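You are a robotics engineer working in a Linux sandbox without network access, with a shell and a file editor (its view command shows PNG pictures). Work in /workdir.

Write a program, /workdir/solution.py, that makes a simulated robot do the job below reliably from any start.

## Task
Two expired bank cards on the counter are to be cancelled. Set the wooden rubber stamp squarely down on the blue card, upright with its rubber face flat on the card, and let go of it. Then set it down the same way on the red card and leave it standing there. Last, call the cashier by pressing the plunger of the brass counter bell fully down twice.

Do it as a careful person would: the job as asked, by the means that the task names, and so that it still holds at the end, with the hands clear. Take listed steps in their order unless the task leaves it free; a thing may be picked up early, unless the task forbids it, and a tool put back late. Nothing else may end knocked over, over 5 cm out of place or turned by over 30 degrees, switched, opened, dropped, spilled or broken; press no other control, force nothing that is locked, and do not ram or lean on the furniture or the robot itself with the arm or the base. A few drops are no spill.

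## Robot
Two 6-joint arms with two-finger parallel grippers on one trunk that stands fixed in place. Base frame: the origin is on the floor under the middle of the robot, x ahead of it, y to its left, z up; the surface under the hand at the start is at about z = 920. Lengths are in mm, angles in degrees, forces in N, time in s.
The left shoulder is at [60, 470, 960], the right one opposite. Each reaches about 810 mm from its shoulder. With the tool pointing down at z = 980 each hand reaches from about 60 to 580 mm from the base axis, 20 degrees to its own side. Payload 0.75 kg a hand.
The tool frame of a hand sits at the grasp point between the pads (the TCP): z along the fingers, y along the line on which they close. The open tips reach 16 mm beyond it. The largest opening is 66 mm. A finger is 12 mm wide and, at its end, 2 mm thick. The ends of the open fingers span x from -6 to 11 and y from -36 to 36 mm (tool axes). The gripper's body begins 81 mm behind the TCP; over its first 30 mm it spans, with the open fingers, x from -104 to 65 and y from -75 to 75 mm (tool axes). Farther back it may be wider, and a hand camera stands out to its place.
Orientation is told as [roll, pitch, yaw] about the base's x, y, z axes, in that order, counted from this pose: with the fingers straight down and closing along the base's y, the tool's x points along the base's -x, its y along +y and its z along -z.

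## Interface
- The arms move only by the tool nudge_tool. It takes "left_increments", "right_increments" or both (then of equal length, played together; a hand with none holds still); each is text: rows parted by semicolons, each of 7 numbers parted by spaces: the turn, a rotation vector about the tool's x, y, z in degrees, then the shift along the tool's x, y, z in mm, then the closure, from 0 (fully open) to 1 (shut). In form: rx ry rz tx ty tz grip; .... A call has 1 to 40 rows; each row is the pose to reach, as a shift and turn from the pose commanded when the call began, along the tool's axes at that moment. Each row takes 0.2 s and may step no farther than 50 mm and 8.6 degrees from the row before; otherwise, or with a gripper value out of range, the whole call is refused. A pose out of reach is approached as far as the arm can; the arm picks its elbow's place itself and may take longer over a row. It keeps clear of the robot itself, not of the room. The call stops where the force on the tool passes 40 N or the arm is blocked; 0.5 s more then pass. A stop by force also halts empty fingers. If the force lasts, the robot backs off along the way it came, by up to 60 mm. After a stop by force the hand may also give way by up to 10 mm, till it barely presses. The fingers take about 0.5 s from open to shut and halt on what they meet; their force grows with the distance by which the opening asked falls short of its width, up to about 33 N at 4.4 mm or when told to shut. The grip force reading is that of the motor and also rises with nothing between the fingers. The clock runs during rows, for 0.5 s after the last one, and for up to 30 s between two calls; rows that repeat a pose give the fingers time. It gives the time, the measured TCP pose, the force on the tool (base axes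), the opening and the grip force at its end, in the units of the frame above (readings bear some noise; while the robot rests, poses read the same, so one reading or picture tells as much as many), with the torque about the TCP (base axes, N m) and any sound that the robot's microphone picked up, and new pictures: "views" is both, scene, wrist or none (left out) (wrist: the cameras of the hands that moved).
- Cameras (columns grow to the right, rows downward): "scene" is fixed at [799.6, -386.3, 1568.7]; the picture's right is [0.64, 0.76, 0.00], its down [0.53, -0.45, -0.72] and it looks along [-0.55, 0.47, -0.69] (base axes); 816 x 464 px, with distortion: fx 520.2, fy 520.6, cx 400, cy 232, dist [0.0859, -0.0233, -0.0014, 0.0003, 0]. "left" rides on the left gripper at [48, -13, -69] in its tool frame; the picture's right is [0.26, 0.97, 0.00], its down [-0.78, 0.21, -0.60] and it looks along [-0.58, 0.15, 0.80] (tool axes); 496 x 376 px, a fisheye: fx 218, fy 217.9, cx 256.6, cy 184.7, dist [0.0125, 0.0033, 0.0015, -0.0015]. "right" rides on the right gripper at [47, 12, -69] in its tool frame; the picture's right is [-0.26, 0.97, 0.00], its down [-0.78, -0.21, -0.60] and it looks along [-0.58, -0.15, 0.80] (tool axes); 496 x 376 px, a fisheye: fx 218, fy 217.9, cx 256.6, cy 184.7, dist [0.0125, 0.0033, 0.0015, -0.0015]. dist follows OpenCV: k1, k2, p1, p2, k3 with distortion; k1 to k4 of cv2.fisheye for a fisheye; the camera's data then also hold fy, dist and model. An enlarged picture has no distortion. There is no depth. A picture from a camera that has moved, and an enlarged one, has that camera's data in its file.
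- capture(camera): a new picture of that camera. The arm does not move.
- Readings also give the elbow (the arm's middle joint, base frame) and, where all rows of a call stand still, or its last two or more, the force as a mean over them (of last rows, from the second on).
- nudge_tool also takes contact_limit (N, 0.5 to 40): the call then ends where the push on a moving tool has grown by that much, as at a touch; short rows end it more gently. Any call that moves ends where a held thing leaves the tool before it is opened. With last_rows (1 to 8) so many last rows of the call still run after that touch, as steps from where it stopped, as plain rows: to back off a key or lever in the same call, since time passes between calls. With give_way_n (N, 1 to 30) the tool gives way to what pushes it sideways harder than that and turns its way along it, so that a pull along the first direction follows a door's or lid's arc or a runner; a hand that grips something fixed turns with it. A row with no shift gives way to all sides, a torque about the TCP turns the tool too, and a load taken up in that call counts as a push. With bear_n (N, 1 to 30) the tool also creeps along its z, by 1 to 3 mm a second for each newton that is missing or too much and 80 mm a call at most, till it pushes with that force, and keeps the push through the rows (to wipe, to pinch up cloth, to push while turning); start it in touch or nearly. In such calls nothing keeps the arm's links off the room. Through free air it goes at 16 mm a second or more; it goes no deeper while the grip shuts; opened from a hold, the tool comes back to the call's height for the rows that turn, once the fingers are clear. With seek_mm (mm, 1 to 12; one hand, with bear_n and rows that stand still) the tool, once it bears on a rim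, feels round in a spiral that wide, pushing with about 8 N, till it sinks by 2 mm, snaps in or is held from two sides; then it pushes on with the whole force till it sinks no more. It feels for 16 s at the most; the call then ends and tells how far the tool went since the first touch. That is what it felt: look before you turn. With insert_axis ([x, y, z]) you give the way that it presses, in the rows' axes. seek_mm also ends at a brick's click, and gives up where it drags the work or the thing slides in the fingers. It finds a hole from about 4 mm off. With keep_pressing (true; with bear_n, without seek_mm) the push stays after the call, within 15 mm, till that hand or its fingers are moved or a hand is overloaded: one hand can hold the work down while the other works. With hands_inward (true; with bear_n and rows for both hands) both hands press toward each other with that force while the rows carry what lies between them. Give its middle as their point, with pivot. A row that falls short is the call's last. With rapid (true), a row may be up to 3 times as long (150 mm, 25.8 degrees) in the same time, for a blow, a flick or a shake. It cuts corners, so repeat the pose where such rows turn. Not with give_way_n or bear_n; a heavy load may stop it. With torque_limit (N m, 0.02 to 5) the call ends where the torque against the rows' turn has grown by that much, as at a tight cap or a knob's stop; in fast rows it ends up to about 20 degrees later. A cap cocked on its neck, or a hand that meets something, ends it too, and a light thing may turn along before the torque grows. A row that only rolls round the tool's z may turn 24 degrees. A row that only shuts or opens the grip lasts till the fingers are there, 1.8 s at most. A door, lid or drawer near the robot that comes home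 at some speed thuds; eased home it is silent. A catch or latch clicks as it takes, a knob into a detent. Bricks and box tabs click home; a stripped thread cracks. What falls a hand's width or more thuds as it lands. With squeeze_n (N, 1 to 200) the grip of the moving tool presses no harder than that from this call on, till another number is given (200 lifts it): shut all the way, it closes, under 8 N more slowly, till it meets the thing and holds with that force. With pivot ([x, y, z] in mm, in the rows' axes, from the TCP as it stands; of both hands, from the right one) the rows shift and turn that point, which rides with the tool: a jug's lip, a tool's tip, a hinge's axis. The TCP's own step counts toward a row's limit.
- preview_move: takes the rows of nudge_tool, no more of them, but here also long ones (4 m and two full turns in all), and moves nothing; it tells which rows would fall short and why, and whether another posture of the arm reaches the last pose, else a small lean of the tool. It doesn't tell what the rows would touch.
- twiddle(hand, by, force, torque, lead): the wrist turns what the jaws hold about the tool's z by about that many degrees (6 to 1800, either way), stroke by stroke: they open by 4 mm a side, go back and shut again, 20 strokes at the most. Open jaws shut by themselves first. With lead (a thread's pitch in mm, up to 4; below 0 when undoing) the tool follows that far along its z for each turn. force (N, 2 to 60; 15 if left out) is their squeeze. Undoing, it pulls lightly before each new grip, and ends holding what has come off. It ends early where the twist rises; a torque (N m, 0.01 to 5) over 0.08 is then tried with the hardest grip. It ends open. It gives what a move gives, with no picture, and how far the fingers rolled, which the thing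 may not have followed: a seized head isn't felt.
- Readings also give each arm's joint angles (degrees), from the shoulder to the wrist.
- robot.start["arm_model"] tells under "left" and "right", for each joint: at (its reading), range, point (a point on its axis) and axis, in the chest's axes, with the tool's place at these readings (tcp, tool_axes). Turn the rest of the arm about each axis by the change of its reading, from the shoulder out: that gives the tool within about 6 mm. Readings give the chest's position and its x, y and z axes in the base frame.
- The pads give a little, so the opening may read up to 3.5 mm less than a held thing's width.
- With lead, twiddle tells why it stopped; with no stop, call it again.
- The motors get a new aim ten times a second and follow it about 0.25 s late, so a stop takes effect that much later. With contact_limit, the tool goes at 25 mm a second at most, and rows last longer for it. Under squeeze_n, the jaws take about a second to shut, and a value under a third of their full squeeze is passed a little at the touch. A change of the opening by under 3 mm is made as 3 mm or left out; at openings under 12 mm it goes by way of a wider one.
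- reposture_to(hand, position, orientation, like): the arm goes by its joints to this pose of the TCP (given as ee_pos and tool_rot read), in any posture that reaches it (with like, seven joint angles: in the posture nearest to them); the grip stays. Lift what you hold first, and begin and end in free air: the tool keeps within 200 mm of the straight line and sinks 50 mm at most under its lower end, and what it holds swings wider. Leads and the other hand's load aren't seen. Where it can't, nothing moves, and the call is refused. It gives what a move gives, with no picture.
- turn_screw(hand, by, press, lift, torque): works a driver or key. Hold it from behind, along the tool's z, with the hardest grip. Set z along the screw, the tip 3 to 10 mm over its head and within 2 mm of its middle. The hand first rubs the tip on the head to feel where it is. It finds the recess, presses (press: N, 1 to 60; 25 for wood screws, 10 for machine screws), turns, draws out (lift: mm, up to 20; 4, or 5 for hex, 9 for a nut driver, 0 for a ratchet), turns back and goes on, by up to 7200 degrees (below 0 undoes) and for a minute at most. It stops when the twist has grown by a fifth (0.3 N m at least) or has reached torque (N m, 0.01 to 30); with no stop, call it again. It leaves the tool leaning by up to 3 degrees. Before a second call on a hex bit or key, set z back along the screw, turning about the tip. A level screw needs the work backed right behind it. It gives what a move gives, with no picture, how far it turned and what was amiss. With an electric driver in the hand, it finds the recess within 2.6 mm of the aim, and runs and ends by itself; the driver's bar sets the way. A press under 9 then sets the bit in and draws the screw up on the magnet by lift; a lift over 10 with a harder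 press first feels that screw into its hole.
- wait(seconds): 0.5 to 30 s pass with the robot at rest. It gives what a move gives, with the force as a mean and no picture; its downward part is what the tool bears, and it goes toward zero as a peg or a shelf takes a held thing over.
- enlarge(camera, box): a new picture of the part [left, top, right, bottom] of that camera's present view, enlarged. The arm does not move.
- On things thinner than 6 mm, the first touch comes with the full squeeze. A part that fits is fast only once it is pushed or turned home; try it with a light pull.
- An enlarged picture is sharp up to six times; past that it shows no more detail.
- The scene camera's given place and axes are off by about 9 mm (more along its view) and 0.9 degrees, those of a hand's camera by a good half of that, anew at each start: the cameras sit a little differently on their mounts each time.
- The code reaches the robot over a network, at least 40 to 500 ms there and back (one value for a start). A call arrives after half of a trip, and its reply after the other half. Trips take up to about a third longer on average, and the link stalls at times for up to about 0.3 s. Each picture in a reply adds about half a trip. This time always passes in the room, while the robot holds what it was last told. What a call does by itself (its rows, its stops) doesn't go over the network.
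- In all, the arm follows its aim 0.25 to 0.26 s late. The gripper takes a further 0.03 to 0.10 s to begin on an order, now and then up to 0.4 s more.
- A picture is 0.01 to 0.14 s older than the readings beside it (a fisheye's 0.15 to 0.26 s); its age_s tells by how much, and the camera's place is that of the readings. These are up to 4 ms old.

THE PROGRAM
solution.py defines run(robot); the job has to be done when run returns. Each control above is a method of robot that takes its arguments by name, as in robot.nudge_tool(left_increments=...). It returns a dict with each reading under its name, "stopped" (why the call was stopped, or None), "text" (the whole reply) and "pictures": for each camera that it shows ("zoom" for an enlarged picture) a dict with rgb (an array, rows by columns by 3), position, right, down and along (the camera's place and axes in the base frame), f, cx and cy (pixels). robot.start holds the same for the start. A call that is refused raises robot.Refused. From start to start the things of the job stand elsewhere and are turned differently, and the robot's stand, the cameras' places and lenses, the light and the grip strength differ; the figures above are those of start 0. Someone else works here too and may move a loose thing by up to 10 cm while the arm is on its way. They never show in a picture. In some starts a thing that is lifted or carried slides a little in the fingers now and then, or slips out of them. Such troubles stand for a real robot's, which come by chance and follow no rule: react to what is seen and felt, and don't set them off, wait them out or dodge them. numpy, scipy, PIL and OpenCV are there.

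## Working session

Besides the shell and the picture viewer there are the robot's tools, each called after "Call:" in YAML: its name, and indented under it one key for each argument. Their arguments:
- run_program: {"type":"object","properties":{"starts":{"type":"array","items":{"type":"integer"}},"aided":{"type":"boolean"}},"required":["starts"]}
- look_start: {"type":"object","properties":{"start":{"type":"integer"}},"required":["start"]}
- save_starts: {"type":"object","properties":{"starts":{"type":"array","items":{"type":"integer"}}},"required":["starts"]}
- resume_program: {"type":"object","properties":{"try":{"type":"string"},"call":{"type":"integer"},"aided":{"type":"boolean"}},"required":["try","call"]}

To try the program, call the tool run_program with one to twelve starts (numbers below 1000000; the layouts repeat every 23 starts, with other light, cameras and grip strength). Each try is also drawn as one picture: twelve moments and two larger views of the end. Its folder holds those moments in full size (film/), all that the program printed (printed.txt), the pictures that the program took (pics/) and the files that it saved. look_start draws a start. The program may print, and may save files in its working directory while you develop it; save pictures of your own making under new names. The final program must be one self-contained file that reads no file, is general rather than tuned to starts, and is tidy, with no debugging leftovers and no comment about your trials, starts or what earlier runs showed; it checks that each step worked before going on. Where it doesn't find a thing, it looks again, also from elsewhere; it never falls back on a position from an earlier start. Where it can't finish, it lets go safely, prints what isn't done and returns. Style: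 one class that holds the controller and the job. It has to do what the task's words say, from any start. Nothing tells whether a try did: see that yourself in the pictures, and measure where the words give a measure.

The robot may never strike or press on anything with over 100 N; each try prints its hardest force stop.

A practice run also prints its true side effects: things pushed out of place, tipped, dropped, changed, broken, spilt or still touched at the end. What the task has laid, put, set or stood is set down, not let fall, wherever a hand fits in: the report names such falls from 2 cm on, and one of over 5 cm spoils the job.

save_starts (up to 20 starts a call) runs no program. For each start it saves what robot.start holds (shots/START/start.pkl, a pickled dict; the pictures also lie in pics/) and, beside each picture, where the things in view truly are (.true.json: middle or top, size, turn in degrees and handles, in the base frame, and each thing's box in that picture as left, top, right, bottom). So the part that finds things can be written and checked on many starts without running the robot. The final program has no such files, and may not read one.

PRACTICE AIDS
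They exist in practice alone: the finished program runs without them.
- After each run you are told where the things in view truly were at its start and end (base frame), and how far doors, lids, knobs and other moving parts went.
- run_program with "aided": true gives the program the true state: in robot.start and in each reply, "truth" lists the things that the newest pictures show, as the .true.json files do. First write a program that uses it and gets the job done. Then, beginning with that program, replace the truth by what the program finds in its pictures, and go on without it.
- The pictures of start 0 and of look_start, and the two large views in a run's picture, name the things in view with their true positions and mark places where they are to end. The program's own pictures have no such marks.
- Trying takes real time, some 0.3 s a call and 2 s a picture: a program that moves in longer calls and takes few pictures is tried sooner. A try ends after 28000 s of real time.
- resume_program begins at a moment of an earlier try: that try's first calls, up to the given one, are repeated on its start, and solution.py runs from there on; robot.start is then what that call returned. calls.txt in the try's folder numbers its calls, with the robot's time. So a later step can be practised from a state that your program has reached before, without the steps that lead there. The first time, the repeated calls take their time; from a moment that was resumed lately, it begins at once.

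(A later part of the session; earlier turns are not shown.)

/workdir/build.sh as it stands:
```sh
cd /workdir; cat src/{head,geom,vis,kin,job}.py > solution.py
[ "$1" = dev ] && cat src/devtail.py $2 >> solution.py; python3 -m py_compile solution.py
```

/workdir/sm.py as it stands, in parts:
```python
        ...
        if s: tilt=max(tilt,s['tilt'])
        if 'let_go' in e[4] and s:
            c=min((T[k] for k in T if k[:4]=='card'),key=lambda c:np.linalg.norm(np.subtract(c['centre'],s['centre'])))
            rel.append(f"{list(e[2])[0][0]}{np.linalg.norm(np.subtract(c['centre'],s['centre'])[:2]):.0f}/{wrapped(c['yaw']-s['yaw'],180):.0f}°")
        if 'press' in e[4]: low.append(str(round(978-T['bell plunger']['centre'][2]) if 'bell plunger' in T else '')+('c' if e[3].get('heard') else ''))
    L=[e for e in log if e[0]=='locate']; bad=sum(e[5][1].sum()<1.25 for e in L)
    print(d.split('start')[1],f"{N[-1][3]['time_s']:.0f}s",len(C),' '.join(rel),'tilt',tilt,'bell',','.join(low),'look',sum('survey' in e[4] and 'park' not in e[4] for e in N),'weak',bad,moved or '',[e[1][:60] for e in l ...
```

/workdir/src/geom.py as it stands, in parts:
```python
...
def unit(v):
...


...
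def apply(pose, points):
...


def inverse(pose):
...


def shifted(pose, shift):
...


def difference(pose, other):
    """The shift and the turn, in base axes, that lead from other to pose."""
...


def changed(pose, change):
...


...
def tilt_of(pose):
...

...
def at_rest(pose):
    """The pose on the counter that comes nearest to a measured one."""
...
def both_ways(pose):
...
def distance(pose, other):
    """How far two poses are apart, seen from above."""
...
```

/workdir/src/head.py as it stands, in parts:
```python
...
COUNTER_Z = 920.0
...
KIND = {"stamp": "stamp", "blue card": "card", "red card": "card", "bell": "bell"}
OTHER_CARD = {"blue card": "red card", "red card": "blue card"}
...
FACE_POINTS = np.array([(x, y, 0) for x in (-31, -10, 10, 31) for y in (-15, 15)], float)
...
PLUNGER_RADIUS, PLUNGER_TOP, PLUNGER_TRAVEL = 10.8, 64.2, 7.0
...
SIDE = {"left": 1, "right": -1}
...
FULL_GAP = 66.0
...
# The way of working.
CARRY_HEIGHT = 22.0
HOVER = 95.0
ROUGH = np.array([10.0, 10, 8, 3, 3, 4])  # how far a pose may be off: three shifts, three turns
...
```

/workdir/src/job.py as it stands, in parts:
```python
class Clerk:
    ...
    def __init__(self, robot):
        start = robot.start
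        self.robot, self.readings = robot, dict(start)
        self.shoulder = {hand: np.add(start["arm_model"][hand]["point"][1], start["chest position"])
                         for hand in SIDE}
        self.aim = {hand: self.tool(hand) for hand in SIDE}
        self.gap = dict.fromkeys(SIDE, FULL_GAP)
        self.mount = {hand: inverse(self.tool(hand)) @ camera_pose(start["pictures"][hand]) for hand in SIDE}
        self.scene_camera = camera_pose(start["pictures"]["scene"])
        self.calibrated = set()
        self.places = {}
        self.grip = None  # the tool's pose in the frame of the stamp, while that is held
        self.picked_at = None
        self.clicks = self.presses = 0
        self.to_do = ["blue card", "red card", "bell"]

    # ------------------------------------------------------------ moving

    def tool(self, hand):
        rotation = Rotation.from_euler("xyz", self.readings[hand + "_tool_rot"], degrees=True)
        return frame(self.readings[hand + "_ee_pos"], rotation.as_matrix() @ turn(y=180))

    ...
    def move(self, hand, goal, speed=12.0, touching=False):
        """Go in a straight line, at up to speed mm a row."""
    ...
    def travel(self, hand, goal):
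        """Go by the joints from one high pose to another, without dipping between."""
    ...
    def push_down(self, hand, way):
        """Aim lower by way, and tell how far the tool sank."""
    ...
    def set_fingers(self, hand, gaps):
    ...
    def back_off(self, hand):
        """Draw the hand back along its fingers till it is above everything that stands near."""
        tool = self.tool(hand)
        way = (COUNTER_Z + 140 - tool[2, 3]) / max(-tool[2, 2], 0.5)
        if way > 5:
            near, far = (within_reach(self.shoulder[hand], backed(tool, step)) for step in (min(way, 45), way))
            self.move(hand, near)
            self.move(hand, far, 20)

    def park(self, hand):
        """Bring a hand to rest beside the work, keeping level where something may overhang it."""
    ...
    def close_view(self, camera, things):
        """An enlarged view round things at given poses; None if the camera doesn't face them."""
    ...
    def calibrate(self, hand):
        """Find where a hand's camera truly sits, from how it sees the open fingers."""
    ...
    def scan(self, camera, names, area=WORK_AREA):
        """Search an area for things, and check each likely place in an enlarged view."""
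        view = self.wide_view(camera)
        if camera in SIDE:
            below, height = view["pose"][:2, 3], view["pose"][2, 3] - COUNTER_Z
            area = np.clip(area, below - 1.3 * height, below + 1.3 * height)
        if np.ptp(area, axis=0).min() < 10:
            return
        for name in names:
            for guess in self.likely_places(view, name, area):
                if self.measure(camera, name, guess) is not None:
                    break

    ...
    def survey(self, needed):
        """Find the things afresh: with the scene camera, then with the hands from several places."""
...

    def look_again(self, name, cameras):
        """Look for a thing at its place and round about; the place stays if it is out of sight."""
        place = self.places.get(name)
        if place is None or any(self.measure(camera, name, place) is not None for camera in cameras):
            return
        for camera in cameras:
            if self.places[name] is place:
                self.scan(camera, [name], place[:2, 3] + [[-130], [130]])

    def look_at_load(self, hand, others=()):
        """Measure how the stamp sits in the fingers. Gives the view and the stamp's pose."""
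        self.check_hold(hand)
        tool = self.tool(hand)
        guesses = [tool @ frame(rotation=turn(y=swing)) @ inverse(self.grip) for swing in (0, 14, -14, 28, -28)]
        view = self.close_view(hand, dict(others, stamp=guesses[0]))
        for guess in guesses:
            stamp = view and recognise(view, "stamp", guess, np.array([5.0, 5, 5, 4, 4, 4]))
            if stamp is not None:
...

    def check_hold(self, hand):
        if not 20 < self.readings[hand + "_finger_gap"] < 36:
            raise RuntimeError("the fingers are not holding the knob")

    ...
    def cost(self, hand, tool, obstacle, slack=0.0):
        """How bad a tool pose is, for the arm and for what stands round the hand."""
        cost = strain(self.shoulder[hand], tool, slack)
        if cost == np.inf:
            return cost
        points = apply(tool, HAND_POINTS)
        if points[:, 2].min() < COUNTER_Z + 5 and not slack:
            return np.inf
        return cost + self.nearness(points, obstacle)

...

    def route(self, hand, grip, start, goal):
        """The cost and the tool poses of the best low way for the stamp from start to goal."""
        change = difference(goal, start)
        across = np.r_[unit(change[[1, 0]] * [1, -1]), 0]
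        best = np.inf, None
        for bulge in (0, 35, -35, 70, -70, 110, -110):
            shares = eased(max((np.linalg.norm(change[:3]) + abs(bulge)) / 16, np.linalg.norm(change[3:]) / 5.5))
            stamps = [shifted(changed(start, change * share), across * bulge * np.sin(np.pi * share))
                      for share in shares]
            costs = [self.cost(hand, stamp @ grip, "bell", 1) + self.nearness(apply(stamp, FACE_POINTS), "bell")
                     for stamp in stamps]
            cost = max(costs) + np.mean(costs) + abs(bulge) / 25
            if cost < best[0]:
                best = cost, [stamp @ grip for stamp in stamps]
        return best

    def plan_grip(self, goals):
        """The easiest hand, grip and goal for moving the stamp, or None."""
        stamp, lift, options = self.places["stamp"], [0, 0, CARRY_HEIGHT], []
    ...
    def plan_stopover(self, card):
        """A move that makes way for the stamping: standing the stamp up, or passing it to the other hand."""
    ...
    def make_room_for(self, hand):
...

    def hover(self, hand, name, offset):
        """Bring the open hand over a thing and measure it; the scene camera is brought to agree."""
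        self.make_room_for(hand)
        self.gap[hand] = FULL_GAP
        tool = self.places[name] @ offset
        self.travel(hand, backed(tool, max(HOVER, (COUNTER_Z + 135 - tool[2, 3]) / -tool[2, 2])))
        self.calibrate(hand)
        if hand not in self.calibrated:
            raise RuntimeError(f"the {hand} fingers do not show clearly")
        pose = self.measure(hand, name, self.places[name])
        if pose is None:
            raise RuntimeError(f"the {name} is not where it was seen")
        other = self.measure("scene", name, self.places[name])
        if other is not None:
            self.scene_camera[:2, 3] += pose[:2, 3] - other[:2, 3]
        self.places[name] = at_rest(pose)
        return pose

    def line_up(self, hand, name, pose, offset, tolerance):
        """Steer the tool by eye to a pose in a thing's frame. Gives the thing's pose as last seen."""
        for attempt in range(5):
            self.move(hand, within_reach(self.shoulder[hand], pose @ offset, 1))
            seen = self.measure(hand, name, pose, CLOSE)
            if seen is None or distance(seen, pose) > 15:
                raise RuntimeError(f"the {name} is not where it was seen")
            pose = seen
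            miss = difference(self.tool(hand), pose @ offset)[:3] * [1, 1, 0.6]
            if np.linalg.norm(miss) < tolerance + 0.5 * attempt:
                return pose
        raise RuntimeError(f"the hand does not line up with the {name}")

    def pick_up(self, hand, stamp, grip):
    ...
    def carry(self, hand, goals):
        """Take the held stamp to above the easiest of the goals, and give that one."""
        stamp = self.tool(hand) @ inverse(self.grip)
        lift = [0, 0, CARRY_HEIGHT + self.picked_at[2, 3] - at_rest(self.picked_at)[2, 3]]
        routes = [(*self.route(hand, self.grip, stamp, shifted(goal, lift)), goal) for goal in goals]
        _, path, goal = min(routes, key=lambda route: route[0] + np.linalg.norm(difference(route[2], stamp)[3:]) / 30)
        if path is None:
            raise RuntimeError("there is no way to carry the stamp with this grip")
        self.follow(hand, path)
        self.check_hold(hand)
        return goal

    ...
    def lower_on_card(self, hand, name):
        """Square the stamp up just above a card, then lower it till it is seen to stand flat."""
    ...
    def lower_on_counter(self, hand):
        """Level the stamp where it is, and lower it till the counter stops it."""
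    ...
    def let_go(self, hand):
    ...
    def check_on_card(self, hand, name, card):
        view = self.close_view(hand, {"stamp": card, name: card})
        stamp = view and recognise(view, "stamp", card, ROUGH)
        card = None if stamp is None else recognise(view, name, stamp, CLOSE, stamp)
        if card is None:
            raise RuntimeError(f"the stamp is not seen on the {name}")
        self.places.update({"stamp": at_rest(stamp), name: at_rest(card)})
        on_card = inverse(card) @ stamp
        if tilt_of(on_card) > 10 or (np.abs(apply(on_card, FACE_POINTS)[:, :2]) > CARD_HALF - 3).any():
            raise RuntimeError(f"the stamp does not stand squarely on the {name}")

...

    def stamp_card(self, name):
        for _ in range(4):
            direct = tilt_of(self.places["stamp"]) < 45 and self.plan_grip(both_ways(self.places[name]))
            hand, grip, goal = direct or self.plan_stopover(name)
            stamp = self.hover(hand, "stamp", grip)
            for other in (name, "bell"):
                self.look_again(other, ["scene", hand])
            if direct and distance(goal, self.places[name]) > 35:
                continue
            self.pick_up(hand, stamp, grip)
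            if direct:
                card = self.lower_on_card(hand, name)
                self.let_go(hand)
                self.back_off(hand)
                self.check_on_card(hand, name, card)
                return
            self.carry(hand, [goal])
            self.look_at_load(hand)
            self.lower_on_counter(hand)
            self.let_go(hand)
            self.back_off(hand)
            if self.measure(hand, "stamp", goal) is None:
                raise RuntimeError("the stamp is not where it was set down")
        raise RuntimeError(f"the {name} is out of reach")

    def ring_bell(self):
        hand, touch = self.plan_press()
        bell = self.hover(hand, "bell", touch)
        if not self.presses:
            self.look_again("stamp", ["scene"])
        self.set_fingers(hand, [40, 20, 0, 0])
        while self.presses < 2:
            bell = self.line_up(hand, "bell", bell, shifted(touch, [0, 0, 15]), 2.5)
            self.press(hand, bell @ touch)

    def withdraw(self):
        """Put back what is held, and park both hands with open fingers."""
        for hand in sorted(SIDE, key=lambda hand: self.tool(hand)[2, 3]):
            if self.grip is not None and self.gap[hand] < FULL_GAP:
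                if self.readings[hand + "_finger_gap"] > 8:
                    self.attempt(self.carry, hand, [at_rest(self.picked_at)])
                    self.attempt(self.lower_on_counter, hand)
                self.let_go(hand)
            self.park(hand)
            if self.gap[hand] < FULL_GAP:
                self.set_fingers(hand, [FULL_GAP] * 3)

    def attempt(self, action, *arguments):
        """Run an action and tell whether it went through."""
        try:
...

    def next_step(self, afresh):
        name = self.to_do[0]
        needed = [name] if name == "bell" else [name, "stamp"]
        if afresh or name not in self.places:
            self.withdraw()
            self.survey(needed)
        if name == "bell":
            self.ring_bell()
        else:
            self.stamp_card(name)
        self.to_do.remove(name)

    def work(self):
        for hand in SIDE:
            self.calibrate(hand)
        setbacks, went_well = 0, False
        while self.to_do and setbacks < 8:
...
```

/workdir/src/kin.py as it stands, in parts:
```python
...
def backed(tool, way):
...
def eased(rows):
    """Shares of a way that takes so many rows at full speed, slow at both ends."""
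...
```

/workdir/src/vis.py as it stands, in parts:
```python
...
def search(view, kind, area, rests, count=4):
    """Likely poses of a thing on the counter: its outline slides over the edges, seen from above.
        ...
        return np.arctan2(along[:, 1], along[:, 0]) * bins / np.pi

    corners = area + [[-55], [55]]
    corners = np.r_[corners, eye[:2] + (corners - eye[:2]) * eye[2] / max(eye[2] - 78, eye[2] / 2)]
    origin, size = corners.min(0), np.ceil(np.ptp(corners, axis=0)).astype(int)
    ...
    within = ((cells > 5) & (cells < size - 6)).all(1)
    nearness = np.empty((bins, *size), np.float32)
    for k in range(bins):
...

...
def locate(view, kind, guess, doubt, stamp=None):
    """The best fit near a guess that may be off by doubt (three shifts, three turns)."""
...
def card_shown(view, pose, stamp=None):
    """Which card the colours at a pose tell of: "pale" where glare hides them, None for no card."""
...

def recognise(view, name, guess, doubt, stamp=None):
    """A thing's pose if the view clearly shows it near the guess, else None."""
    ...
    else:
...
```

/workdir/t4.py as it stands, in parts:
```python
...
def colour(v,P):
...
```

```bash
cd /workdir && cp -r src src_v1 && cat > ed1.py <<'E'
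import re
def sub(f,a,b):
    s=open(f).read(); assert s.count(a)==1,(f,s.count(a),a[:60]); open(f,'w').write(s.replace(a,b))
def method(name,new,f='src/job.py'):
    s=open(f).read(); m=re.search(r'    def %s\(self.*?(?=\n\n    def |\n\n    # ---|\n\n\ndef )'%name,s,re.S); assert m,name
    open(f,'w').write(s[:m.start()]+new.strip('\n')+s[m.end():])
E
cat > e2.py <<'E'
from ed1 import *
s=open('src/vis.py').read(); i=s.index('def recognise')
open('src/vis.py','w').write(s[:i]+'''def recognise(view, name, guess, doubt, stamp=None, expected=True):
    """A thing's pose if the view clearly shows it near the guess, else None.

    It has to show the more clearly where it is not expected, and where glare hides its colour.
    """
    pose, shares = locate(view, KIND[name], guess, doubt, stamp)
    if name in OTHER_CARD:
        each, both = {name: 0.45, "pale": 0.7}.get(card_shown(view, pose, stamp), np.inf), 1.25
    else:
        each, both = (0.3, 1.05) if expected else (0.4, 1.25)
    return pose if shares.min() > each and shares.sum() > both else None
''')
J='src/job.py'
sub('src/head.py','CARRY_HEIGHT = 22.0','CARRY_HEIGHT = 26.0')
sub(J,"        self.places = {}\n        self.grip","        self.places, self.seen_by = {}, {}\n        self.grip")
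sub(J,"        if way > 5:\n","        if way > 20:\n")
method('measure','''
    def measure(self, camera, name, guess, doubt=ROUGH, expected=True):
        """The pose of a thing near a guess, noted as its place; None if it isn't seen there."""
        view = self.close_view(camera, {name: guess})
        stamp = None if name == "stamp" else self.places.get("stamp")
        pose = view and recognise(view, name, guess, doubt, stamp, expected)
        if pose is not None:
            self.note(name, pose, camera)
        return pose

    def note(self, name, pose, camera):
        self.places[name], self.seen_by[name] = at_rest(pose), camera

    def shift_scene(self, change):
        """Shift the scene camera level, and with it the places that it gave."""
        shift = np.r_[change[:2], 0]
        self.scene_camera = shifted(self.scene_camera, shift)
        self.places.update({name: shifted(place, shift) for name, place in self.places.items()
                            if self.seen_by[name] == "scene"})

    def align(self, hand, near):
        """Make the scene camera agree with a hand's, on the nearest thing that both of them see."""
        for name in sorted(self.places, key=lambda name: distance(self.places[name], near)):
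            self.measure("scene", name, self.places[name])
            place = self.places[name]
            if self.seen_by[name] == "scene" and self.measure(hand, name, place) is not None:
                self.shift_scene(difference(self.places[name], place))
                return
''')
sub(J,"if self.measure(camera, name, guess) is not None:","if self.measure(camera, name, guess, expected=False) is not None:")
method('look_again','''
    def look_again(self, name, cameras):
        """Look for a thing at its place and round about, and tell if it was seen. If not, the place stays."""
        place = self.places.get(name)
        if place is None:
            return False
        if any(self.measure(camera, name, place) is not None for camera in cameras):
            return True
        for camera in cameras:
            self.scan(camera, [name], place[:2, 3] + [[-130], [130]])
            if self.places[name] is not place:
                return True
        return False

    def layout(self):
        return np.array([(place - self.places["stamp"])[:2, 3] for place in self.places.values()])
''')
sub(J,"return cost + self.nearness(points, obstacle)","return cost + self.nearness(points, obstacle, slack)")
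method('nearness','''
    def nearness(self, points, obstacle, slack):
        """A cost for points near a thing, or low down beyond the counter that is known to be free."""
        free = max(place[0, 3] for place in self.places.values()) + 30
        beyond = np.max(points[points[:, 2] < COUNTER_Z + 115, 0], initial=free) - free
        cost = (beyond / 12) ** 2
        if obstacle in self.places:
            local = apply(inverse(self.places[obstacle]), points)
            solid = in_bell if obstacle == "bell" else in_stamp
            cost += sum(price for margin, price in NEARNESS_PRICES if solid(local, margin * (1 + slack)).any())
        return cost
''')
sub('src/head.py','ROUGH =','NEARNESS_PRICES = ((3, 60), (8, 10), (14, 3), (22, 1))  # a margin round a thing, the cost of entering it\nROUGH =')
method('route','''
    def route(self, hand, grip, start, goal):
        """The cost and the tool poses of the best low way for the stamp, round the bell and over the counter."""
        change = difference(goal, start)
        across = np.r_[unit(change[[1, 0]] * [1, -1]), 0]
        front = min(place[0, 3] for place in self.places.values())
        best = np.inf, None
        for bulge in (0, 25, -25, 50, -50, 80, -80, 115, -115):
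            shares = eased(max((np.linalg.norm(change[:3]) + abs(bulge)) / 16, np.linalg.norm(change[3:]) / 5.5))
            stamps = [shifted(changed(start, change * share), across * bulge * np.sin(np.pi * share))
                      for share in shares]
            costs = [self.cost(hand, stamp @ grip, "bell", 1) + self.nearness(apply(stamp, FACE_POINTS), "bell", 1)
                     + (max(front - stamp[0, 3], 0) / 6) ** 2 for stamp in stamps]
            cost = max(costs) + np.mean(costs) + abs(bulge) / 25
            if cost < best[0]:
                best = cost, [stamp @ grip for stamp in stamps]
        return best
''')
method('hover','''
    def hover(self, hand, name, offset):
        """Bring the open hand over a thing, in line with a tool pose in its frame, and give the thing's pose."""
        self.make_room_for(hand)
        self.gap[hand] = FULL_GAP
        tool = self.places[name] @ offset
        self.travel(hand, backed(tool, max(HOVER, (COUNTER_Z + 135 - tool[2, 3]) / -tool[2, 2])))
        self.calibrate(hand)
        if hand not in self.calibrated:
            raise RuntimeError(f"the {hand} fingers do not show clearly")
        self.align(hand, self.places[name])
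        pose = self.measure(hand, name, self.places[name])
        if pose is None:
            raise RuntimeError(f"the {name} is not where it was seen")
        return pose
''')
sub(J,"            pose = seen\n","            self.shift_scene(difference(seen, pose))\n            pose = seen\n")
sub(J,'''        stamp = self.tool(hand) @ inverse(self.grip)
        lift = [''','''        self.look_again("bell", ["scene", hand])
        stamp = self.tool(hand) @ inverse(self.grip)
        lift = [''')
sub(J,'''        self.places.update({"stamp": at_rest(stamp), name: at_rest(card)})
''','''        self.note("stamp", stamp, hand)
        self.note(name, card, hand)
''')
method('press','''
    def check_left_standing(self):
        """Put the red card back on the list if the stamp is seen to be off it."""
        pair = ("stamp", "red card")
        seen = [self.look_again(name, ["scene"]) for name in pair]
        if all(name in self.places for name in pair):
            if distance(*(self.places[name] for name in pair)) > (14 if all(seen) else 45):
                self.to_do.insert(0, "red card")
                raise RuntimeError("the stamp no longer stands on the red card")

    def press(self, hand, top):
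        """Press the plunger from the tool pose that touches it, till it has rung and sinks no more."""
        clicks, firm = self.clicks, False
        try:
            self.move(hand, shifted(top, [0, 0, -PLUNGER_TRAVEL]), 5, True)
            for _ in range(5):
                stalled = self.push_down(hand, 7) < 1.5
                beyond = top[2, 3] - self.tool(hand)[2, 3] - PLUNGER_TRAVEL
                if beyond > 7 or stalled and self.clicks > clicks:
                    break
            firm = stalled and abs(beyond) < 3
        finally:
            rung = firm or self.clicks > clicks
            self.presses += int(rung)
        self.move(hand, shifted(self.tool(hand), [0, 0, PLUNGER_TRAVEL + 15]), 8)
        if not rung:
            raise RuntimeError("the bell did not ring")
''')
method('stamp_card','''
    def stamp_card(self, name):
        for _ in range(6):
            direct = tilt_of(self.places["stamp"]) < 45 and self.plan_grip(both_ways(self.places[name]))
            hand, grip, goal = direct or self.plan_stopover(name)
            planned = self.layout()
            stamp = self.hover(hand, "stamp", grip)
            for other in (name, "bell"):
                self.look_again(other, ["scene", hand])
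            if np.abs(self.layout() - planned).max() > 20:
                continue
            self.pick_up(hand, stamp, grip)
            if direct:
                card = self.lower_on_card(hand, name)
                self.let_go(hand)
                self.check_on_card(hand, name, card)
                return
            self.set_down(hand, goal)
            if self.measure(hand, "stamp", goal) is None:
                raise RuntimeError("the stamp is not where it was set down")
        raise RuntimeError(f"the {name} is out of reach")
''')
sub(J,'''        self.grip = None

    def check_on_card''','''        self.grip = None
        self.back_off(hand)

    def set_down(self, hand, goal):
        self.carry(hand, [goal])
        self.look_at_load(hand)
        self.lower_on_counter(hand)
        self.let_go(hand)

    def check_on_card''')
sub(J,'''            self.look_again("stamp", ["scene"])
''','''            self.check_left_standing()
''')
method('withdraw','''
    def withdraw(self):
        """Put back what is held, and park both hands with open fingers."""
        for hand in sorted(SIDE, key=lambda hand: self.tool(hand)[2, 3]):
            if self.holds(hand) and self.attempt(self.look_at_load, hand):
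                self.attempt(self.set_down, hand, at_rest(self.picked_at))
            if self.holds(hand):
                self.attempt(self.lower_on_counter, hand)
                self.let_go(hand)
            self.park(hand)
            if self.gap[hand] < FULL_GAP:
                self.set_fingers(hand, [FULL_GAP] * 3)
        self.grip = None
''')
sub(J,'''    def check_hold(self, hand):''','''    def holds(self, hand):
        return self.grip is not None and self.gap[hand] == 0 and self.readings[hand + "_finger_gap"] > 8

    def check_hold(self, hand):''')
method('next_step','''
    def next_step(self, afresh):
        name = self.to_do[0]
        needed = {name} if name == "bell" else {name, "stamp"}
        if afresh or needed - set(self.places):
            self.withdraw()
            self.survey(needed)
        if name == "bell":
            self.ring_bell()
        else:
            self.stamp_card(name)
        self.to_do.remove(name)
        if not self.to_do:
            self.withdraw()
            self.check_left_standing()
''')
E
python3 e2.py && python3 - <<'E'
import re
s=open('/workdir/sm.py').read()
s=s.replace("        if 'let_go' in e[4] and s:","        if e[1]=='nudge_tool' and 'carry' in e[4] and s: hands+=' h%d'%(s['centre'][2]-959)\n        if e[4][1:3]==['set_fingers','let_go'] and s:")
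s=s.replace("c=min((T[k] for k in T if k[:4]=='card'),key=lambda c:np.linalg.norm(np.subtract(c['centre'],s['centre'])))","k=min((k for k in T if k[:4]=='card'),key=lambda k:np.linalg.norm(np.subtract(T[k]['centre'],s['centre']))); c=T[k]")
s=s.replace("{list(e[2])[0][0]}{np","{list(e[2])[0][0]}{'BR'[int(k[4])]}{np").replace("'tilt',tilt,","hands,'tilt',tilt,")
open('/workdir/sm.py','w').write(s)
E
bash build.sh dev; python3 sm.py 007 | cut -c1-75
```

```text
47 124s 80 lB1/0° rR2/0°  h22 h31 tilt 4 bell 6c,7,0,7c,7,0 look 0 weak 0  
48 148s 83 lB2/0° rR2/0°  h26 h28 tilt 4 bell 7c,7,0,7c,7,0 look 0 weak 1  
49 141s 85 rB1/1° rR2/1°  h23 h23 tilt 4 bell 7c,7,0,4c,5,0 look 1 weak 2  
50 129s 81 rB2/1° rR4/-1°  h21 h21 tilt 3 bell 7c,7,0,7c,7,0 look 0 weak 0 
51 146s 81 rB1/0° rR1/0°  h20 h26 tilt 4 bell 7c,7,0,6c,7,0 look 0 weak 0  
52 348s 259 rR105/-57° rR105/-58° rR104/-57° rR106/-58° rB1/0° rR1/0°  h22 
53 135s 77 rB2/1° rR1/0°  h20 h23 tilt 1 bell 7c,7,0,7c,7,0 look 0 weak 0  
54 120s 82 lB2/-1° rR1/0°  h19 h29 tilt 5 bell 6c,7,0,7c,7,0 look 0 weak 0 
55 146s 82 lB1/-2° rR1/1°  h23 h27 tilt 4 bell 7c,7,0,7c,7,0 look 0 weak 0 
56 123s 81 rB2/0° rR1/0°  h25 h26 tilt 4 bell 7c,7,0,7c,7,0 look 0 weak 0  
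57 134s 79 rB1/1° rR2/0°  h23 h22 tilt 1 bell 6c,7,0,7c,7,0 look 0 weak 0  
58 176s 123 rB2/-1° rR1/0°  h10 h25 tilt 6 bell 7c,7,0,7c,7,0 look 2 weak 2
```

Call:
run_program:
  starts: [52,58,59,60,61,62,63,64,65,66,67,68]
  aided: true

```text
start 52: the program ran to its end; ended at 119 s after 102 calls; force stops 0; side effects: none; picture: runs/008_start52/film.png
truly, at the start (base frame, mm): rubber stamp middle [369.0, -23.0, 959.0], turned -126.0 degrees; bank card middle [477.0, -47.0, 920.0], turned 21.0 degrees; bank card middle [410.0, -118.0, 920.0], turned 177.0 degrees; bell plunger middle [525.0, 74.0, 978.0], slid to -0.0 (shut 0.0, open 7.0); fifty banknote middle [400.0, 220.0, 921.0], its own corners [[433.0, 155.0, 920.0], [433.0, 285.0, 920.0], [367.0, 285.0, 920.0], [367.0, 155.0, 921.0]], 100% lying open; counter bell middle [525.0, 74.0, 944.0], turned 90.0 degrees
truly, at the end (base frame, mm): rubber stamp middle [410.0, -117.0, 960.0], turned 177.0 degrees; bank card middle [477.0, -47.0, 920.0], turned 21.0 degrees; bank card middle [411.0, -117.0, 920.0], turned 177.0 degrees; bell plunger middle [527.0, 72.0, 978.0], slid to -0.0 (shut 0.0, open 7.0); fifty banknote middle [400.0, 220.0, 921.0], its own corners [[433.0, 155.0, 920.0], [433.0, 285.0, 920.0], [367.0, 285.0, 920.0], [367.0, 155.0, 921.0]], 100% lying open; counter bell middle [527.0, 72.0, 944.0], turned 90.0 degrees
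truly, parts that move: bell plunger slides from 0 (shut) to 7 (open) mm: -0 at the start, -0 to 7 on the way, -0 at the end; till cash key slides from 0 (shut) to 4 (open) mm: -0 at the start, -0 to -0 on the way, -0 at the end

start 58: the program ran to its end; ended at 309 s after 232 calls; force stops 1, the hardest at 40 N; side effects: none; picture: runs/008_start58/film.png
truly, at the start (base frame, mm): rubber stamp middle [352.0, 59.0, 959.0], turned -120.0 degrees; bank card middle [475.0, -74.0, 920.0], turned 133.0 degrees; bank card middle [415.0, -283.0, 920.0], turned -50.0 degrees; bell plunger middle [443.0, 70.0, 978.0], slid to -0.0 (shut 0.0, open 7.0); fifty banknote middle [400.0, 220.0, 921.0], its own corners [[433.0, 155.0, 920.0], [433.0, 285.0, 920.0], [367.0, 285.0, 920.0], [367.0, 155.0, 921.0]], 100% lying open; counter bell middle [443.0, 70.0, 944.0], turned 90.0 degrees; delivery note middle [630.0, 270.0, 920.0], its own corners [[707.0, 223.0, 920.0], [700.0, 328.0, 920.0], [552.0, 317.0, 920.0], [560.0, 213.0, 920.0]], 100% lying open
truly, at the end (base frame, mm): rubber stamp middle [417.0, -283.0, 960.0], turned -50.0 degrees; bank card middle [475.0, -74.0, 920.0], turned 133.0 degrees; bank card middle [415.0, -283.0, 920.0], turned -50.0 degrees; bell plunger middle [446.0, 75.0, 978.0], slid to -0.0 (shut 0.0, open 7.0); fifty banknote middle [400.0, 220.0, 921.0], its own corners [[433.0, 155.0, 920.0], [433.0, 285.0, 920.0], [367.0, 285.0, 920.0], [367.0, 155.0, 921.0]], 100% lying open; counter bell middle [446.0, 75.0, 944.0], turned 87.0 degrees
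truly, parts that move: bell plunger slides from 0 (shut) to 7 (open) mm: -0 at the start, -0 to 7 on the way, -0 at the end; till void key slides from 0 (shut) to 4 (open) mm: -0 at the start, -0 to -0 on the way, -0 at the end; till clear key slides from 0 (shut) to 4 (open) mm: -0 at the start, -0 to -0 on the way, -0 at the end; till 9 key slides from 0 (shut) to 4 (open) mm: -0 at the start, -0 to -0 on the way, -0 at the end; cash drawer slides from 0 (shut) to 170 (open) mm: 1 at the start, 1 to 1 on the way, 1 at the end; till 8 key slides from 0 (shut) to 4 (open) mm: -0 at the start, -0 to -0 on the way, -0 at the end; till 7 key slides from 0 (shut) to 4 (open) mm: -0 at the start, -0 to -0 on the way, -0 at the end; till cash key slides from 0 (shut) to 4 (open) mm: -0 at the start, -0 to -0 on the way, -0 at the end
Setback: the blue card is not where it was seen
Setback: the blue card is not where it was seen
Setback: stopped in row 3 (left hand): the force on the tool passed its limit at 40 N (the readings are from after the stop); the

start 59: the program ran to its end; ended at 136 s after 87 calls; force stops 0; side effects: none; picture: runs/008_start59/film.png
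truly, at the start (base frame, mm): rubber stamp middle [416.0, -144.0, 959.0], turned 139.0 degrees; bank card middle [506.0, -120.0, 920.0], turned -17.0 degrees; bank card middle [404.0, -263.0, 920.0], turned -100.0 degrees; bell plunger middle [461.0, 20.0, 978.0], slid to -0.0 (shut 0.0, open 7.0); counter bell middle [461.0, 20.0, 944.0], turned 90.0 degrees; fifty banknote middle [450.0, 170.0, 921.0], its own corners [[483.0, 105.0, 920.0], [483.0, 235.0, 920.0], [417.0, 235.0, 920.0], [417.0, 105.0, 921.0]], 100% lying open
truly, at the end (base frame, mm): rubber stamp middle [406.0, -263.0, 960.0], turned 80.0 degrees; bank card middle [506.0, -120.0, 920.0], turned -17.0 degrees; bank card middle [404.0, -263.0, 920.0], turned -100.0 degrees; bell plunger middle [464.0, 16.0, 978.0], slid to -0.0 (shut 0.0, open 7.0); fifty banknote middle [450.0, 170.0, 921.0], its own corners [[483.0, 105.0, 920.0], [483.0, 235.0, 920.0], [417.0, 235.0, 920.0], [417.0, 105.0, 921.0]], 100% lying open; counter bell middle [464.0, 16.0, 944.0], turned 90.0 degrees
truly, parts that move: bell plunger slides from 0 (shut) to 7 (open) mm: -0 at the start, -0 to 7 on the way, -0 at the end; till cash key slides from 0 (shut) to 4 (open) mm: -0 at the start, -0 to -0 on the way, -0 at the end

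start 60: the program ran to its end; ended at 133 s after 92 calls; force stops 0; side effects: none; picture: runs/008_start60/film.png
truly, at the start (base frame, mm): rubber stamp middle [330.0, 128.0, 959.0], turned -92.0 degrees; bank card middle [342.0, -90.0, 920.0], turned 4.0 degrees; bank card middle [372.0, -205.0, 920.0], turned -159.0 degrees; bell plunger middle [415.0, 70.0, 978.0], slid to -0.0 (shut 0.0, open 7.0); counter bell middle [415.0, 70.0, 944.0], turned 90.0 degrees; fifty banknote middle [400.0, 220.0, 921.0], its own corners [[433.0, 155.0, 920.0], [433.0, 285.0, 920.0], [367.0, 285.0, 920.0], [367.0, 155.0, 921.0]], 100% lying open
truly, at the end (base frame, mm): rubber stamp middle [371.0, -202.0, 960.0], turned -160.0 degrees; bank card middle [342.0, -90.0, 920.0], turned 4.0 degrees; bank card middle [372.0, -205.0, 920.0], turned -159.0 degrees; bell plunger middle [418.0, 67.0, 978.0], slid to -0.0 (shut 0.0, open 7.0); fifty banknote middle [400.0, 220.0, 921.0], its own corners [[433.0, 155.0, 920.0], [433.0, 285.0, 920.0], [367.0, 285.0, 920.0], [367.0, 155.0, 921.0]], 100% lying open; counter bell middle [418.0, 67.0, 944.0], turned 90.0 degrees
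truly, parts that move: bell plunger slides from 0 (shut) to 7 (open) mm: -0 at the start, -0 to 7 on the way, -0 at the end; cash drawer slides from 0 (shut) to 170 (open) mm: 1 at the start, 1 to 1 on the way, 1 at the end; till void key slides from 0 (shut) to 4 (open) mm: -0 at the start, -0 to -0 on the way, -0 at the end; till clear key slides from 0 (shut) to 4 (open) mm: -0 at the start, -0 to -0 on the way, -0 at the end; till 9 key slides from 0 (shut) to 4 (open) mm: -0 at the start, -0 to -0 on the way, -0 at the end; till 8 key slides from 0 (shut) to 4 (open) mm: -0 at the start, -0 to -0 on the way, -0 at the end; till 7 key slides from 0 (shut) to 4 (open) mm: -0 at the start, -0 to -0 on the way, -0 at the end; till cash key slides from 0 (shut) to 4 (open) mm: -0 at the start, -0 to -0 on the way, -0 at the end

start 61: the program ran to its end; ended at 155 s after 92 calls; force stops 0; side effects: none; picture: runs/008_start61/film.png
truly, at the start (base frame, mm): rubber stamp middle [318.0, 5.0, 959.0], turned 110.0 degrees; bank card middle [349.0, -130.0, 920.0], turned 176.0 degrees; bank card middle [430.0, -266.0, 920.0], turned 105.0 degrees; bell plunger middle [420.0, 70.0, 978.0], slid to -0.0 (shut 0.0, open 7.0); counter bell middle [420.0, 70.0, 944.0], turned 90.0 degrees; fifty banknote middle [400.0, 220.0, 921.0], its own corners [[433.0, 155.0, 920.0], [433.0, 285.0, 920.0], [367.0, 285.0, 920.0], [367.0, 155.0, 921.0]], 100% lying open
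truly, at the end (base frame, mm): rubber stamp middle [432.0, -268.0, 960.0], turned 105.0 degrees; bank card middle [349.0, -130.0, 920.0], turned 176.0 degrees; bank card middle [430.0, -266.0, 920.0], turned 105.0 degrees; bell plunger middle [423.0, 67.0, 978.0], slid to -0.0 (shut 0.0, open 7.0); fifty banknote middle [400.0, 220.0, 921.0], its own corners [[433.0, 155.0, 920.0], [433.0, 285.0, 920.0], [367.0, 285.0, 920.0], [367.0, 155.0, 921.0]], 100% lying open; counter bell middle [423.0, 67.0, 944.0], turned 90.0 degrees
truly, parts that move: bell plunger slides from 0 (shut) to 7 (open) mm: -0 at the start, -0 to 7 on the way, -0 at the end; cash drawer slides from 0 (shut) to 170 (open) mm: 1 at the start, 1 to 1 on the way, 1 at the end; till void key slides from 0 (shut) to 4 (open) mm: -0 at the start, -0 to -0 on the way, -0 at the end; till clear key slides from 0 (shut) to 4 (open) mm: -0 at the start, -0 to -0 on the way, -0 at the end; till item key slides from 0 (shut) to 4 (open) mm: -0 at the start, -0 to -0 on the way, -0 at the end; till no sale key slides from 0 (shut) to 4 (open) mm: -0 at the start, -0 to -0 on the way, -0 at the end; till cash key slides from 0 (shut) to 4 (open) mm: -0 at the start, -0 to -0 on the way, -0 at the end; till card key slides from 0 (shut) to 4 (open) mm: -0 at the start, -0 to -0 on the way, -0 at the end

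start 62: the program ran to its end; ended at 134 s after 107 calls; force stops 0; side effects: none; picture: runs/008_start62/film.png
truly, at the start (base frame, mm): rubber stamp middle [413.0, -13.0, 959.0], turned -162.0 degrees; bank card middle [433.0, -151.0, 920.0], turned 38.0 degrees; bank card middle [538.0, -165.0, 920.0], turned 120.0 degrees; bell plunger middle [488.0, 120.0, 978.0], slid to -0.0 (shut 0.0, open 7.0); counter bell middle [488.0, 120.0, 944.0], turned 90.0 degrees; fifty banknote middle [450.0, 270.0, 921.0], its own corners [[483.0, 205.0, 920.0], [483.0, 335.0, 920.0], [417.0, 335.0, 920.0], [417.0, 205.0, 921.0]], 100% lying open
truly, at the end (base frame, mm): rubber stamp middle [538.0, -163.0, 960.0], turned 120.0 degrees; bank card middle [433.0, -151.0, 920.0], turned 38.0 degrees; bank card middle [538.0, -165.0, 920.0], turned 120.0 degrees; bell plunger middle [492.0, 117.0, 978.0], slid to -0.0 (shut 0.0, open 7.0); fifty banknote middle [450.0, 270.0, 921.0], its own corners [[483.0, 205.0, 920.0], [483.0, 335.0, 920.0], [417.0, 335.0, 920.0], [417.0, 205.0, 921.0]], 100% lying open; counter bell middle [492.0, 117.0, 944.0], turned 90.0 degrees
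truly, parts that move: bell plunger slides from 0 (shut) to 7 (open) mm: -0 at the start, -0 to 7 on the way, -0 at the end; till cash key slides from 0 (shut) to 4 (open) mm: -0 at the start, -0 to -0 on the way, -0 at the end

start 63: the program ran to its end; ended at 141 s after 89 calls; force stops 0; side effects: none; picture: runs/008_start63/film.png
truly, at the start (base frame, mm): rubber stamp middle [346.0, 25.0, 959.0], turned 126.0 degrees; bank card middle [468.0, -124.0, 920.0], turned 136.0 degrees; bank card middle [392.0, -235.0, 920.0], turned 169.0 degrees; bell plunger middle [521.0, 71.0, 978.0], slid to -0.0 (shut 0.0, open 7.0); fifty banknote middle [400.0, 220.0, 921.0], its own corners [[433.0, 155.0, 920.0], [433.0, 285.0, 920.0], [367.0, 285.0, 920.0], [367.0, 155.0, 921.0]], 100% lying open; counter bell middle [521.0, 71.0, 944.0], turned 90.0 degrees; delivery note middle [630.0, 270.0, 920.0], its own corners [[707.0, 223.0, 920.0], [700.0, 328.0, 920.0], [552.0, 317.0, 920.0], [560.0, 213.0, 920.0]], 100% lying open
truly, at the end (base frame, mm): rubber stamp middle [393.0, -236.0, 960.0], turned 168.0 degrees; bank card middle [468.0, -124.0, 920.0], turned 136.0 degrees; bank card middle [392.0, -235.0, 920.0], turned 168.0 degrees; bell plunger middle [521.0, 71.0, 978.0], slid to -0.0 (shut 0.0, open 7.0); fifty banknote middle [400.0, 220.0, 921.0], its own corners [[433.0, 155.0, 920.0], [433.0, 285.0, 920.0], [367.0, 285.0, 920.0], [367.0, 155.0, 921.0]], 100% lying open; counter bell middle [521.0, 71.0, 944.0], turned 90.0 degrees
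truly, parts that move: bell plunger slides from 0 (shut) to 7 (open) mm: -0 at the start, -0 to 7 on the way, -0 at the end; till cash key slides from 0 (shut) to 4 (open) mm: -0 at the start, -0 to -0 on the way, -0 at the end; till 7 key slides from 0 (shut) to 4 (open) mm: -0 at the start, -0 to -0 on the way, -0 at the end

start 64: the program ran to its end; ended at 159 s after 93 calls; force stops 0; side effects: none; picture: runs/008_start64/film.png
truly, at the start (base frame, mm): rubber stamp middle [326.0, 2.0, 959.0], turned 41.0 degrees; bank card middle [502.0, -18.0, 920.0], turned 91.0 degrees; bank card middle [461.0, -229.0, 920.0], turned 135.0 degrees; bell plunger middle [429.0, 120.0, 978.0], slid to -0.0 (shut 0.0, open 7.0); counter bell middle [429.0, 120.0, 944.0], turned 90.0 degrees; fifty banknote middle [400.0, 270.0, 921.0], its own corners [[433.0, 205.0, 920.0], [433.0, 335.0, 920.0], [367.0, 335.0, 920.0], [367.0, 205.0, 921.0]], 100% lying open
truly, at the end (base frame, mm): rubber stamp middle [462.0, -228.0, 960.0], turned 134.0 degrees; bank card middle [502.0, -18.0, 920.0], turned 90.0 degrees; bank card middle [461.0, -229.0, 920.0], turned 135.0 degrees; bell plunger middle [430.0, 119.0, 978.0], slid to -0.0 (shut 0.0, open 7.0); fifty banknote middle [400.0, 270.0, 921.0], its own corners [[433.0, 205.0, 920.0], [433.0, 335.0, 920.0], [367.0, 335.0, 920.0], [367.0, 205.0, 921.0]], 100% lying open; counter bell middle [430.0, 119.0, 944.0], turned 90.0 degrees
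truly, parts that move: bell plunger slides from 0 (shut) to 7 (open) mm: -0 at the start, -0 to 7 on the way, -0 at the end; cash drawer slides from 0 (shut) to 170 (open) mm: 1 at the start, 1 to 1 on the way, 1 at the end; till void key slides from 0 (shut) to 4 (open) mm: -0 at the start, -0 to -0 on the way, -0 at the end; till cash key slides from 0 (shut) to 4 (open) mm: -0 at the start, -0 to -0 on the way, -0 at the end; till clear key slides from 0 (shut) to 4 (open) mm: -0 at the start, -0 to -0 on the way, -0 at the end; till no sale key slides from 0 (shut) to 4 (open) mm: -0 at the start, -0 to -0 on the way, -0 at the end; till 9 key slides from 0 (shut) to 4 (open) mm: -0 at the start, -0 to -0 on the way, -0 at the end; till item key slides from 0 (shut) to 4 (open) mm: -0 at the start, -0 to -0 on the way, -0 at the end

start 65: the program ran to its end; ended at 177 s after 120 calls; force stops 0; side effects: none; picture: runs/008_start65/film.png
truly, at the start (base frame, mm): rubber stamp middle [456.0, -78.0, 959.0], turned -139.0 degrees; bank card middle [392.0, -209.0, 920.0], turned -41.0 degrees; bank card middle [490.0, -302.0, 920.0], turned -176.0 degrees; bell plunger middle [428.0, 20.0, 978.0], slid to -0.0 (shut 0.0, open 7.0); price scale clear key middle [455.0, 669.0, 1250.0], slid to -0.0 (shut 0.0, open 4.0); price scale 1 key middle [438.0, 669.0, 1263.0], slid to -0.0 (shut 0.0, open 4.0); price scale 4 key middle [421.0, 669.0, 1276.0], slid to -0.0 (shut 0.0, open 4.0); price scale 7 key middle [404.0, 669.0, 1290.0], slid to -0.0 (shut 0.0, open 4.0); price scale 0 key middle [455.0, 690.0, 1250.0], slid to -0.0 (shut 0.0, open 4.0); price scale 2 key middle [438.0, 690.0, 1263.0], slid to -0.0 (shut 0.0, open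 4.0); price scale 5 key middle [421.0, 690.0, 1276.0], slid to -0.0 (shut 0.0, open 4.0); price scale 8 key middle [404.0, 690.0, 1290.0], slid to -0.0 (shut 0.0, open 4.0); price scale spice key middle [455.0, 712.0, 1250.0], slid to -0.0 (shut 0.0, open 4.0); price scale 3 key middle [438.0, 712.0, 1263.0], slid to -0.0 (shut 0.0, open 4.0); price scale 6 key middle [421.0, 712.0, 1276.0], slid to -0.0 (shut 0.0, open 4.0); price scale print key middle [455.0, 733.0, 1250.0], slid to -0.0 (shut 0.0, open 4.0)
truly, at the end (base frame, mm): rubber stamp middle [491.0, -301.0, 960.0], turned -176.0 degrees; bank card middle [392.0, -209.0, 920.0], turned -41.0 degrees; bank card middle [490.0, -302.0, 920.0], turned -176.0 degrees; bell plunger middle [432.0, 17.0, 978.0], slid to -0.0 (shut 0.0, open 7.0); fifty banknote middle [400.0, 170.0, 921.0], its own corners [[433.0, 105.0, 920.0], [433.0, 235.0, 920.0], [367.0, 235.0, 920.0], [367.0, 105.0, 921.0]], 100% lying open; counter bell middle [432.0, 17.0, 944.0], turned 90.0 degrees; price scale 7 key middle [404.0, 669.0, 1290.0], slid to -0.0 (shut 0.0, open 4.0); price scale 4 key middle [421.0, 669.0, 1276.0], slid to -0.0 (shut 0.0, open 4.0); price scale 1 key middle [438.0, 669.0, 1263.0], slid to -0.0 (shut 0.0, open 4.0); price scale clear key middle [455.0, 669.0, 1250.0], slid to -0.0 (shut 0.0, open 4.0); price scale 8 key middle [404.0, 690.0, 1290.0], slid to -0.0 (shut 0.0, open 4.0)
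truly, parts that move: bell plunger slides from 0 (shut) to 7 (open) mm: -0 at the start, -0 to 7 on the way, -0 at the end; price scale clear key slides from 0 (shut) to 4 (open) mm: -0 at the start, -0 to -0 on the way, -0 at the end; price scale 1 key slides from 0 (shut) to 4 (open) mm: -0 at the start, -0 to -0 on the way, -0 at the end; price scale 4 key slides from 0 (shut) to 4 (open) mm: -0 at the start, -0 to -0 on the way, -0 at the end; price scale 7 key slides from 0 (shut) to 4 (open) mm: -0 at the start, -0 to -0 on the way, -0 at the end; price scale 0 key slides from 0 (shut) to 4 (open) mm: -0 at the start, -0 to -0 on the way, -0 at the end; price scale 2 key slides from 0 (shut) to 4 (open) mm: -0 at the start, -0 to -0 on the way, -0 at the end; price scale 5 key slides from 0 (shut) to 4 (open) mm: -0 at the start, -0 to -0 on the way, -0 at the end

start 66: the program ran to its end; ended at 137 s after 85 calls; force stops 0; side effects: none; picture: runs/008_start66/film.png
truly, at the start (base frame, mm): rubber stamp middle [376.0, 25.0, 959.0], turned -174.0 degrees; bank card middle [533.0, -138.0, 920.0], turned 66.0 degrees; bank card middle [444.0, -112.0, 920.0], turned 122.0 degrees; bell plunger middle [471.0, 120.0, 978.0], slid to -0.0 (shut 0.0, open 7.0); counter bell middle [471.0, 120.0, 944.0], turned 90.0 degrees; fifty banknote middle [450.0, 270.0, 921.0], its own corners [[483.0, 205.0, 920.0], [483.0, 335.0, 920.0], [417.0, 335.0, 920.0], [417.0, 205.0, 921.0]], 100% lying open
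truly, at the end (base frame, mm): rubber stamp middle [444.0, -111.0, 960.0], turned 121.0 degrees; bank card middle [533.0, -138.0, 920.0], turned 66.0 degrees; bank card middle [444.0, -112.0, 920.0], turned 122.0 degrees; bell plunger middle [473.0, 118.0, 978.0], slid to -0.0 (shut 0.0, open 7.0); fifty banknote middle [450.0, 270.0, 921.0], its own corners [[483.0, 205.0, 920.0], [483.0, 335.0, 920.0], [417.0, 335.0, 920.0], [417.0, 205.0, 921.0]], 100% lying open; counter bell middle [473.0, 118.0, 944.0], turned 90.0 degrees
truly, parts that move: bell plunger slides from 0 (shut) to 7 (open) mm: -0 at the start, -0 to 7 on the way, -0 at the end; till cash key slides from 0 (shut) to 4 (open) mm: -0 at the start, -0 to -0 on the way, -0 at the end

start 67: the program ran to its end; ended at 121 s after 91 calls; force stops 0; side effects: none; picture: runs/008_start67/film.png
truly, at the start (base frame, mm): rubber stamp middle [323.0, -28.0, 959.0], turned -81.0 degrees; bank card middle [436.0, -106.0, 920.0], turned -69.0 degrees; bank card middle [398.0, -245.0, 920.0], turned 112.0 degrees; bell plunger middle [422.0, 20.0, 978.0], slid to -0.0 (shut 0.0, open 7.0); counter bell middle [422.0, 20.0, 944.0], turned 90.0 degrees; fifty banknote middle [400.0, 170.0, 921.0], its own corners [[433.0, 105.0, 920.0], [433.0, 235.0, 920.0], [367.0, 235.0, 920.0], [367.0, 105.0, 921.0]], 100% lying open
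truly, at the end (base frame, mm): rubber stamp middle [399.0, -243.0, 960.0], turned -68.0 degrees; bank card middle [436.0, -106.0, 920.0], turned -69.0 degrees; bank card middle [398.0, -245.0, 920.0], turned 112.0 degrees; bell plunger middle [425.0, 18.0, 978.0], slid to -0.0 (shut 0.0, open 7.0); fifty banknote middle [400.0, 170.0, 921.0], its own corners [[433.0, 105.0, 920.0], [433.0, 235.0, 920.0], [367.0, 235.0, 920.0], [367.0, 105.0, 921.0]], 100% lying open; counter bell middle [425.0, 18.0, 944.0], turned 90.0 degrees
truly, parts that move: bell plunger slides from 0 (shut) to 7 (open) mm: -0 at the start, -0 to 7 on the way, -0 at the end; till cash key slides from 0 (shut) to 4 (open) mm: -0 at the start, -0 to -0 on the way, -0 at the end

start 68: the program ran to its end; ended at 130 s after 87 calls; force stops 0; side effects: none; picture: runs/008_start68/film.png
truly, at the start (base frame, mm): rubber stamp middle [413.0, -83.0, 959.0], turned 77.0 degrees; bank card middle [337.0, -96.0, 920.0], turned 137.0 degrees; bank card middle [361.0, -196.0, 920.0], turned 164.0 degrees; bell plunger middle [431.0, 70.0, 978.0], slid to -0.0 (shut 0.0, open 7.0); counter bell middle [431.0, 70.0, 944.0], turned 90.0 degrees; fifty banknote middle [400.0, 220.0, 921.0], its own corners [[433.0, 155.0, 920.0], [433.0, 285.0, 920.0], [367.0, 285.0, 920.0], [367.0, 155.0, 921.0]], 100% lying open
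truly, at the end (base frame, mm): rubber stamp middle [364.0, -194.0, 960.0], turned 164.0 degrees; bank card middle [337.0, -96.0, 920.0], turned 136.0 degrees; bank card middle [361.0, -196.0, 920.0], turned 164.0 degrees; bell plunger middle [433.0, 68.0, 978.0], slid to -0.0 (shut 0.0, open 7.0); fifty banknote middle [400.0, 220.0, 921.0], its own corners [[433.0, 155.0, 920.0], [433.0, 285.0, 920.0], [367.0, 285.0, 920.0], [367.0, 155.0, 921.0]], 100% lying open; counter bell middle [433.0, 68.0, 944.0], turned 90.0 degrees
truly, parts that move: bell plunger slides from 0 (shut) to 7 (open) mm: -0 at the start, -0 to 7 on the way, -0 at the end; till cash key slides from 0 (shut) to 4 (open) mm: -0 at the start, -0 to -0 on the way, -0 at the end
```

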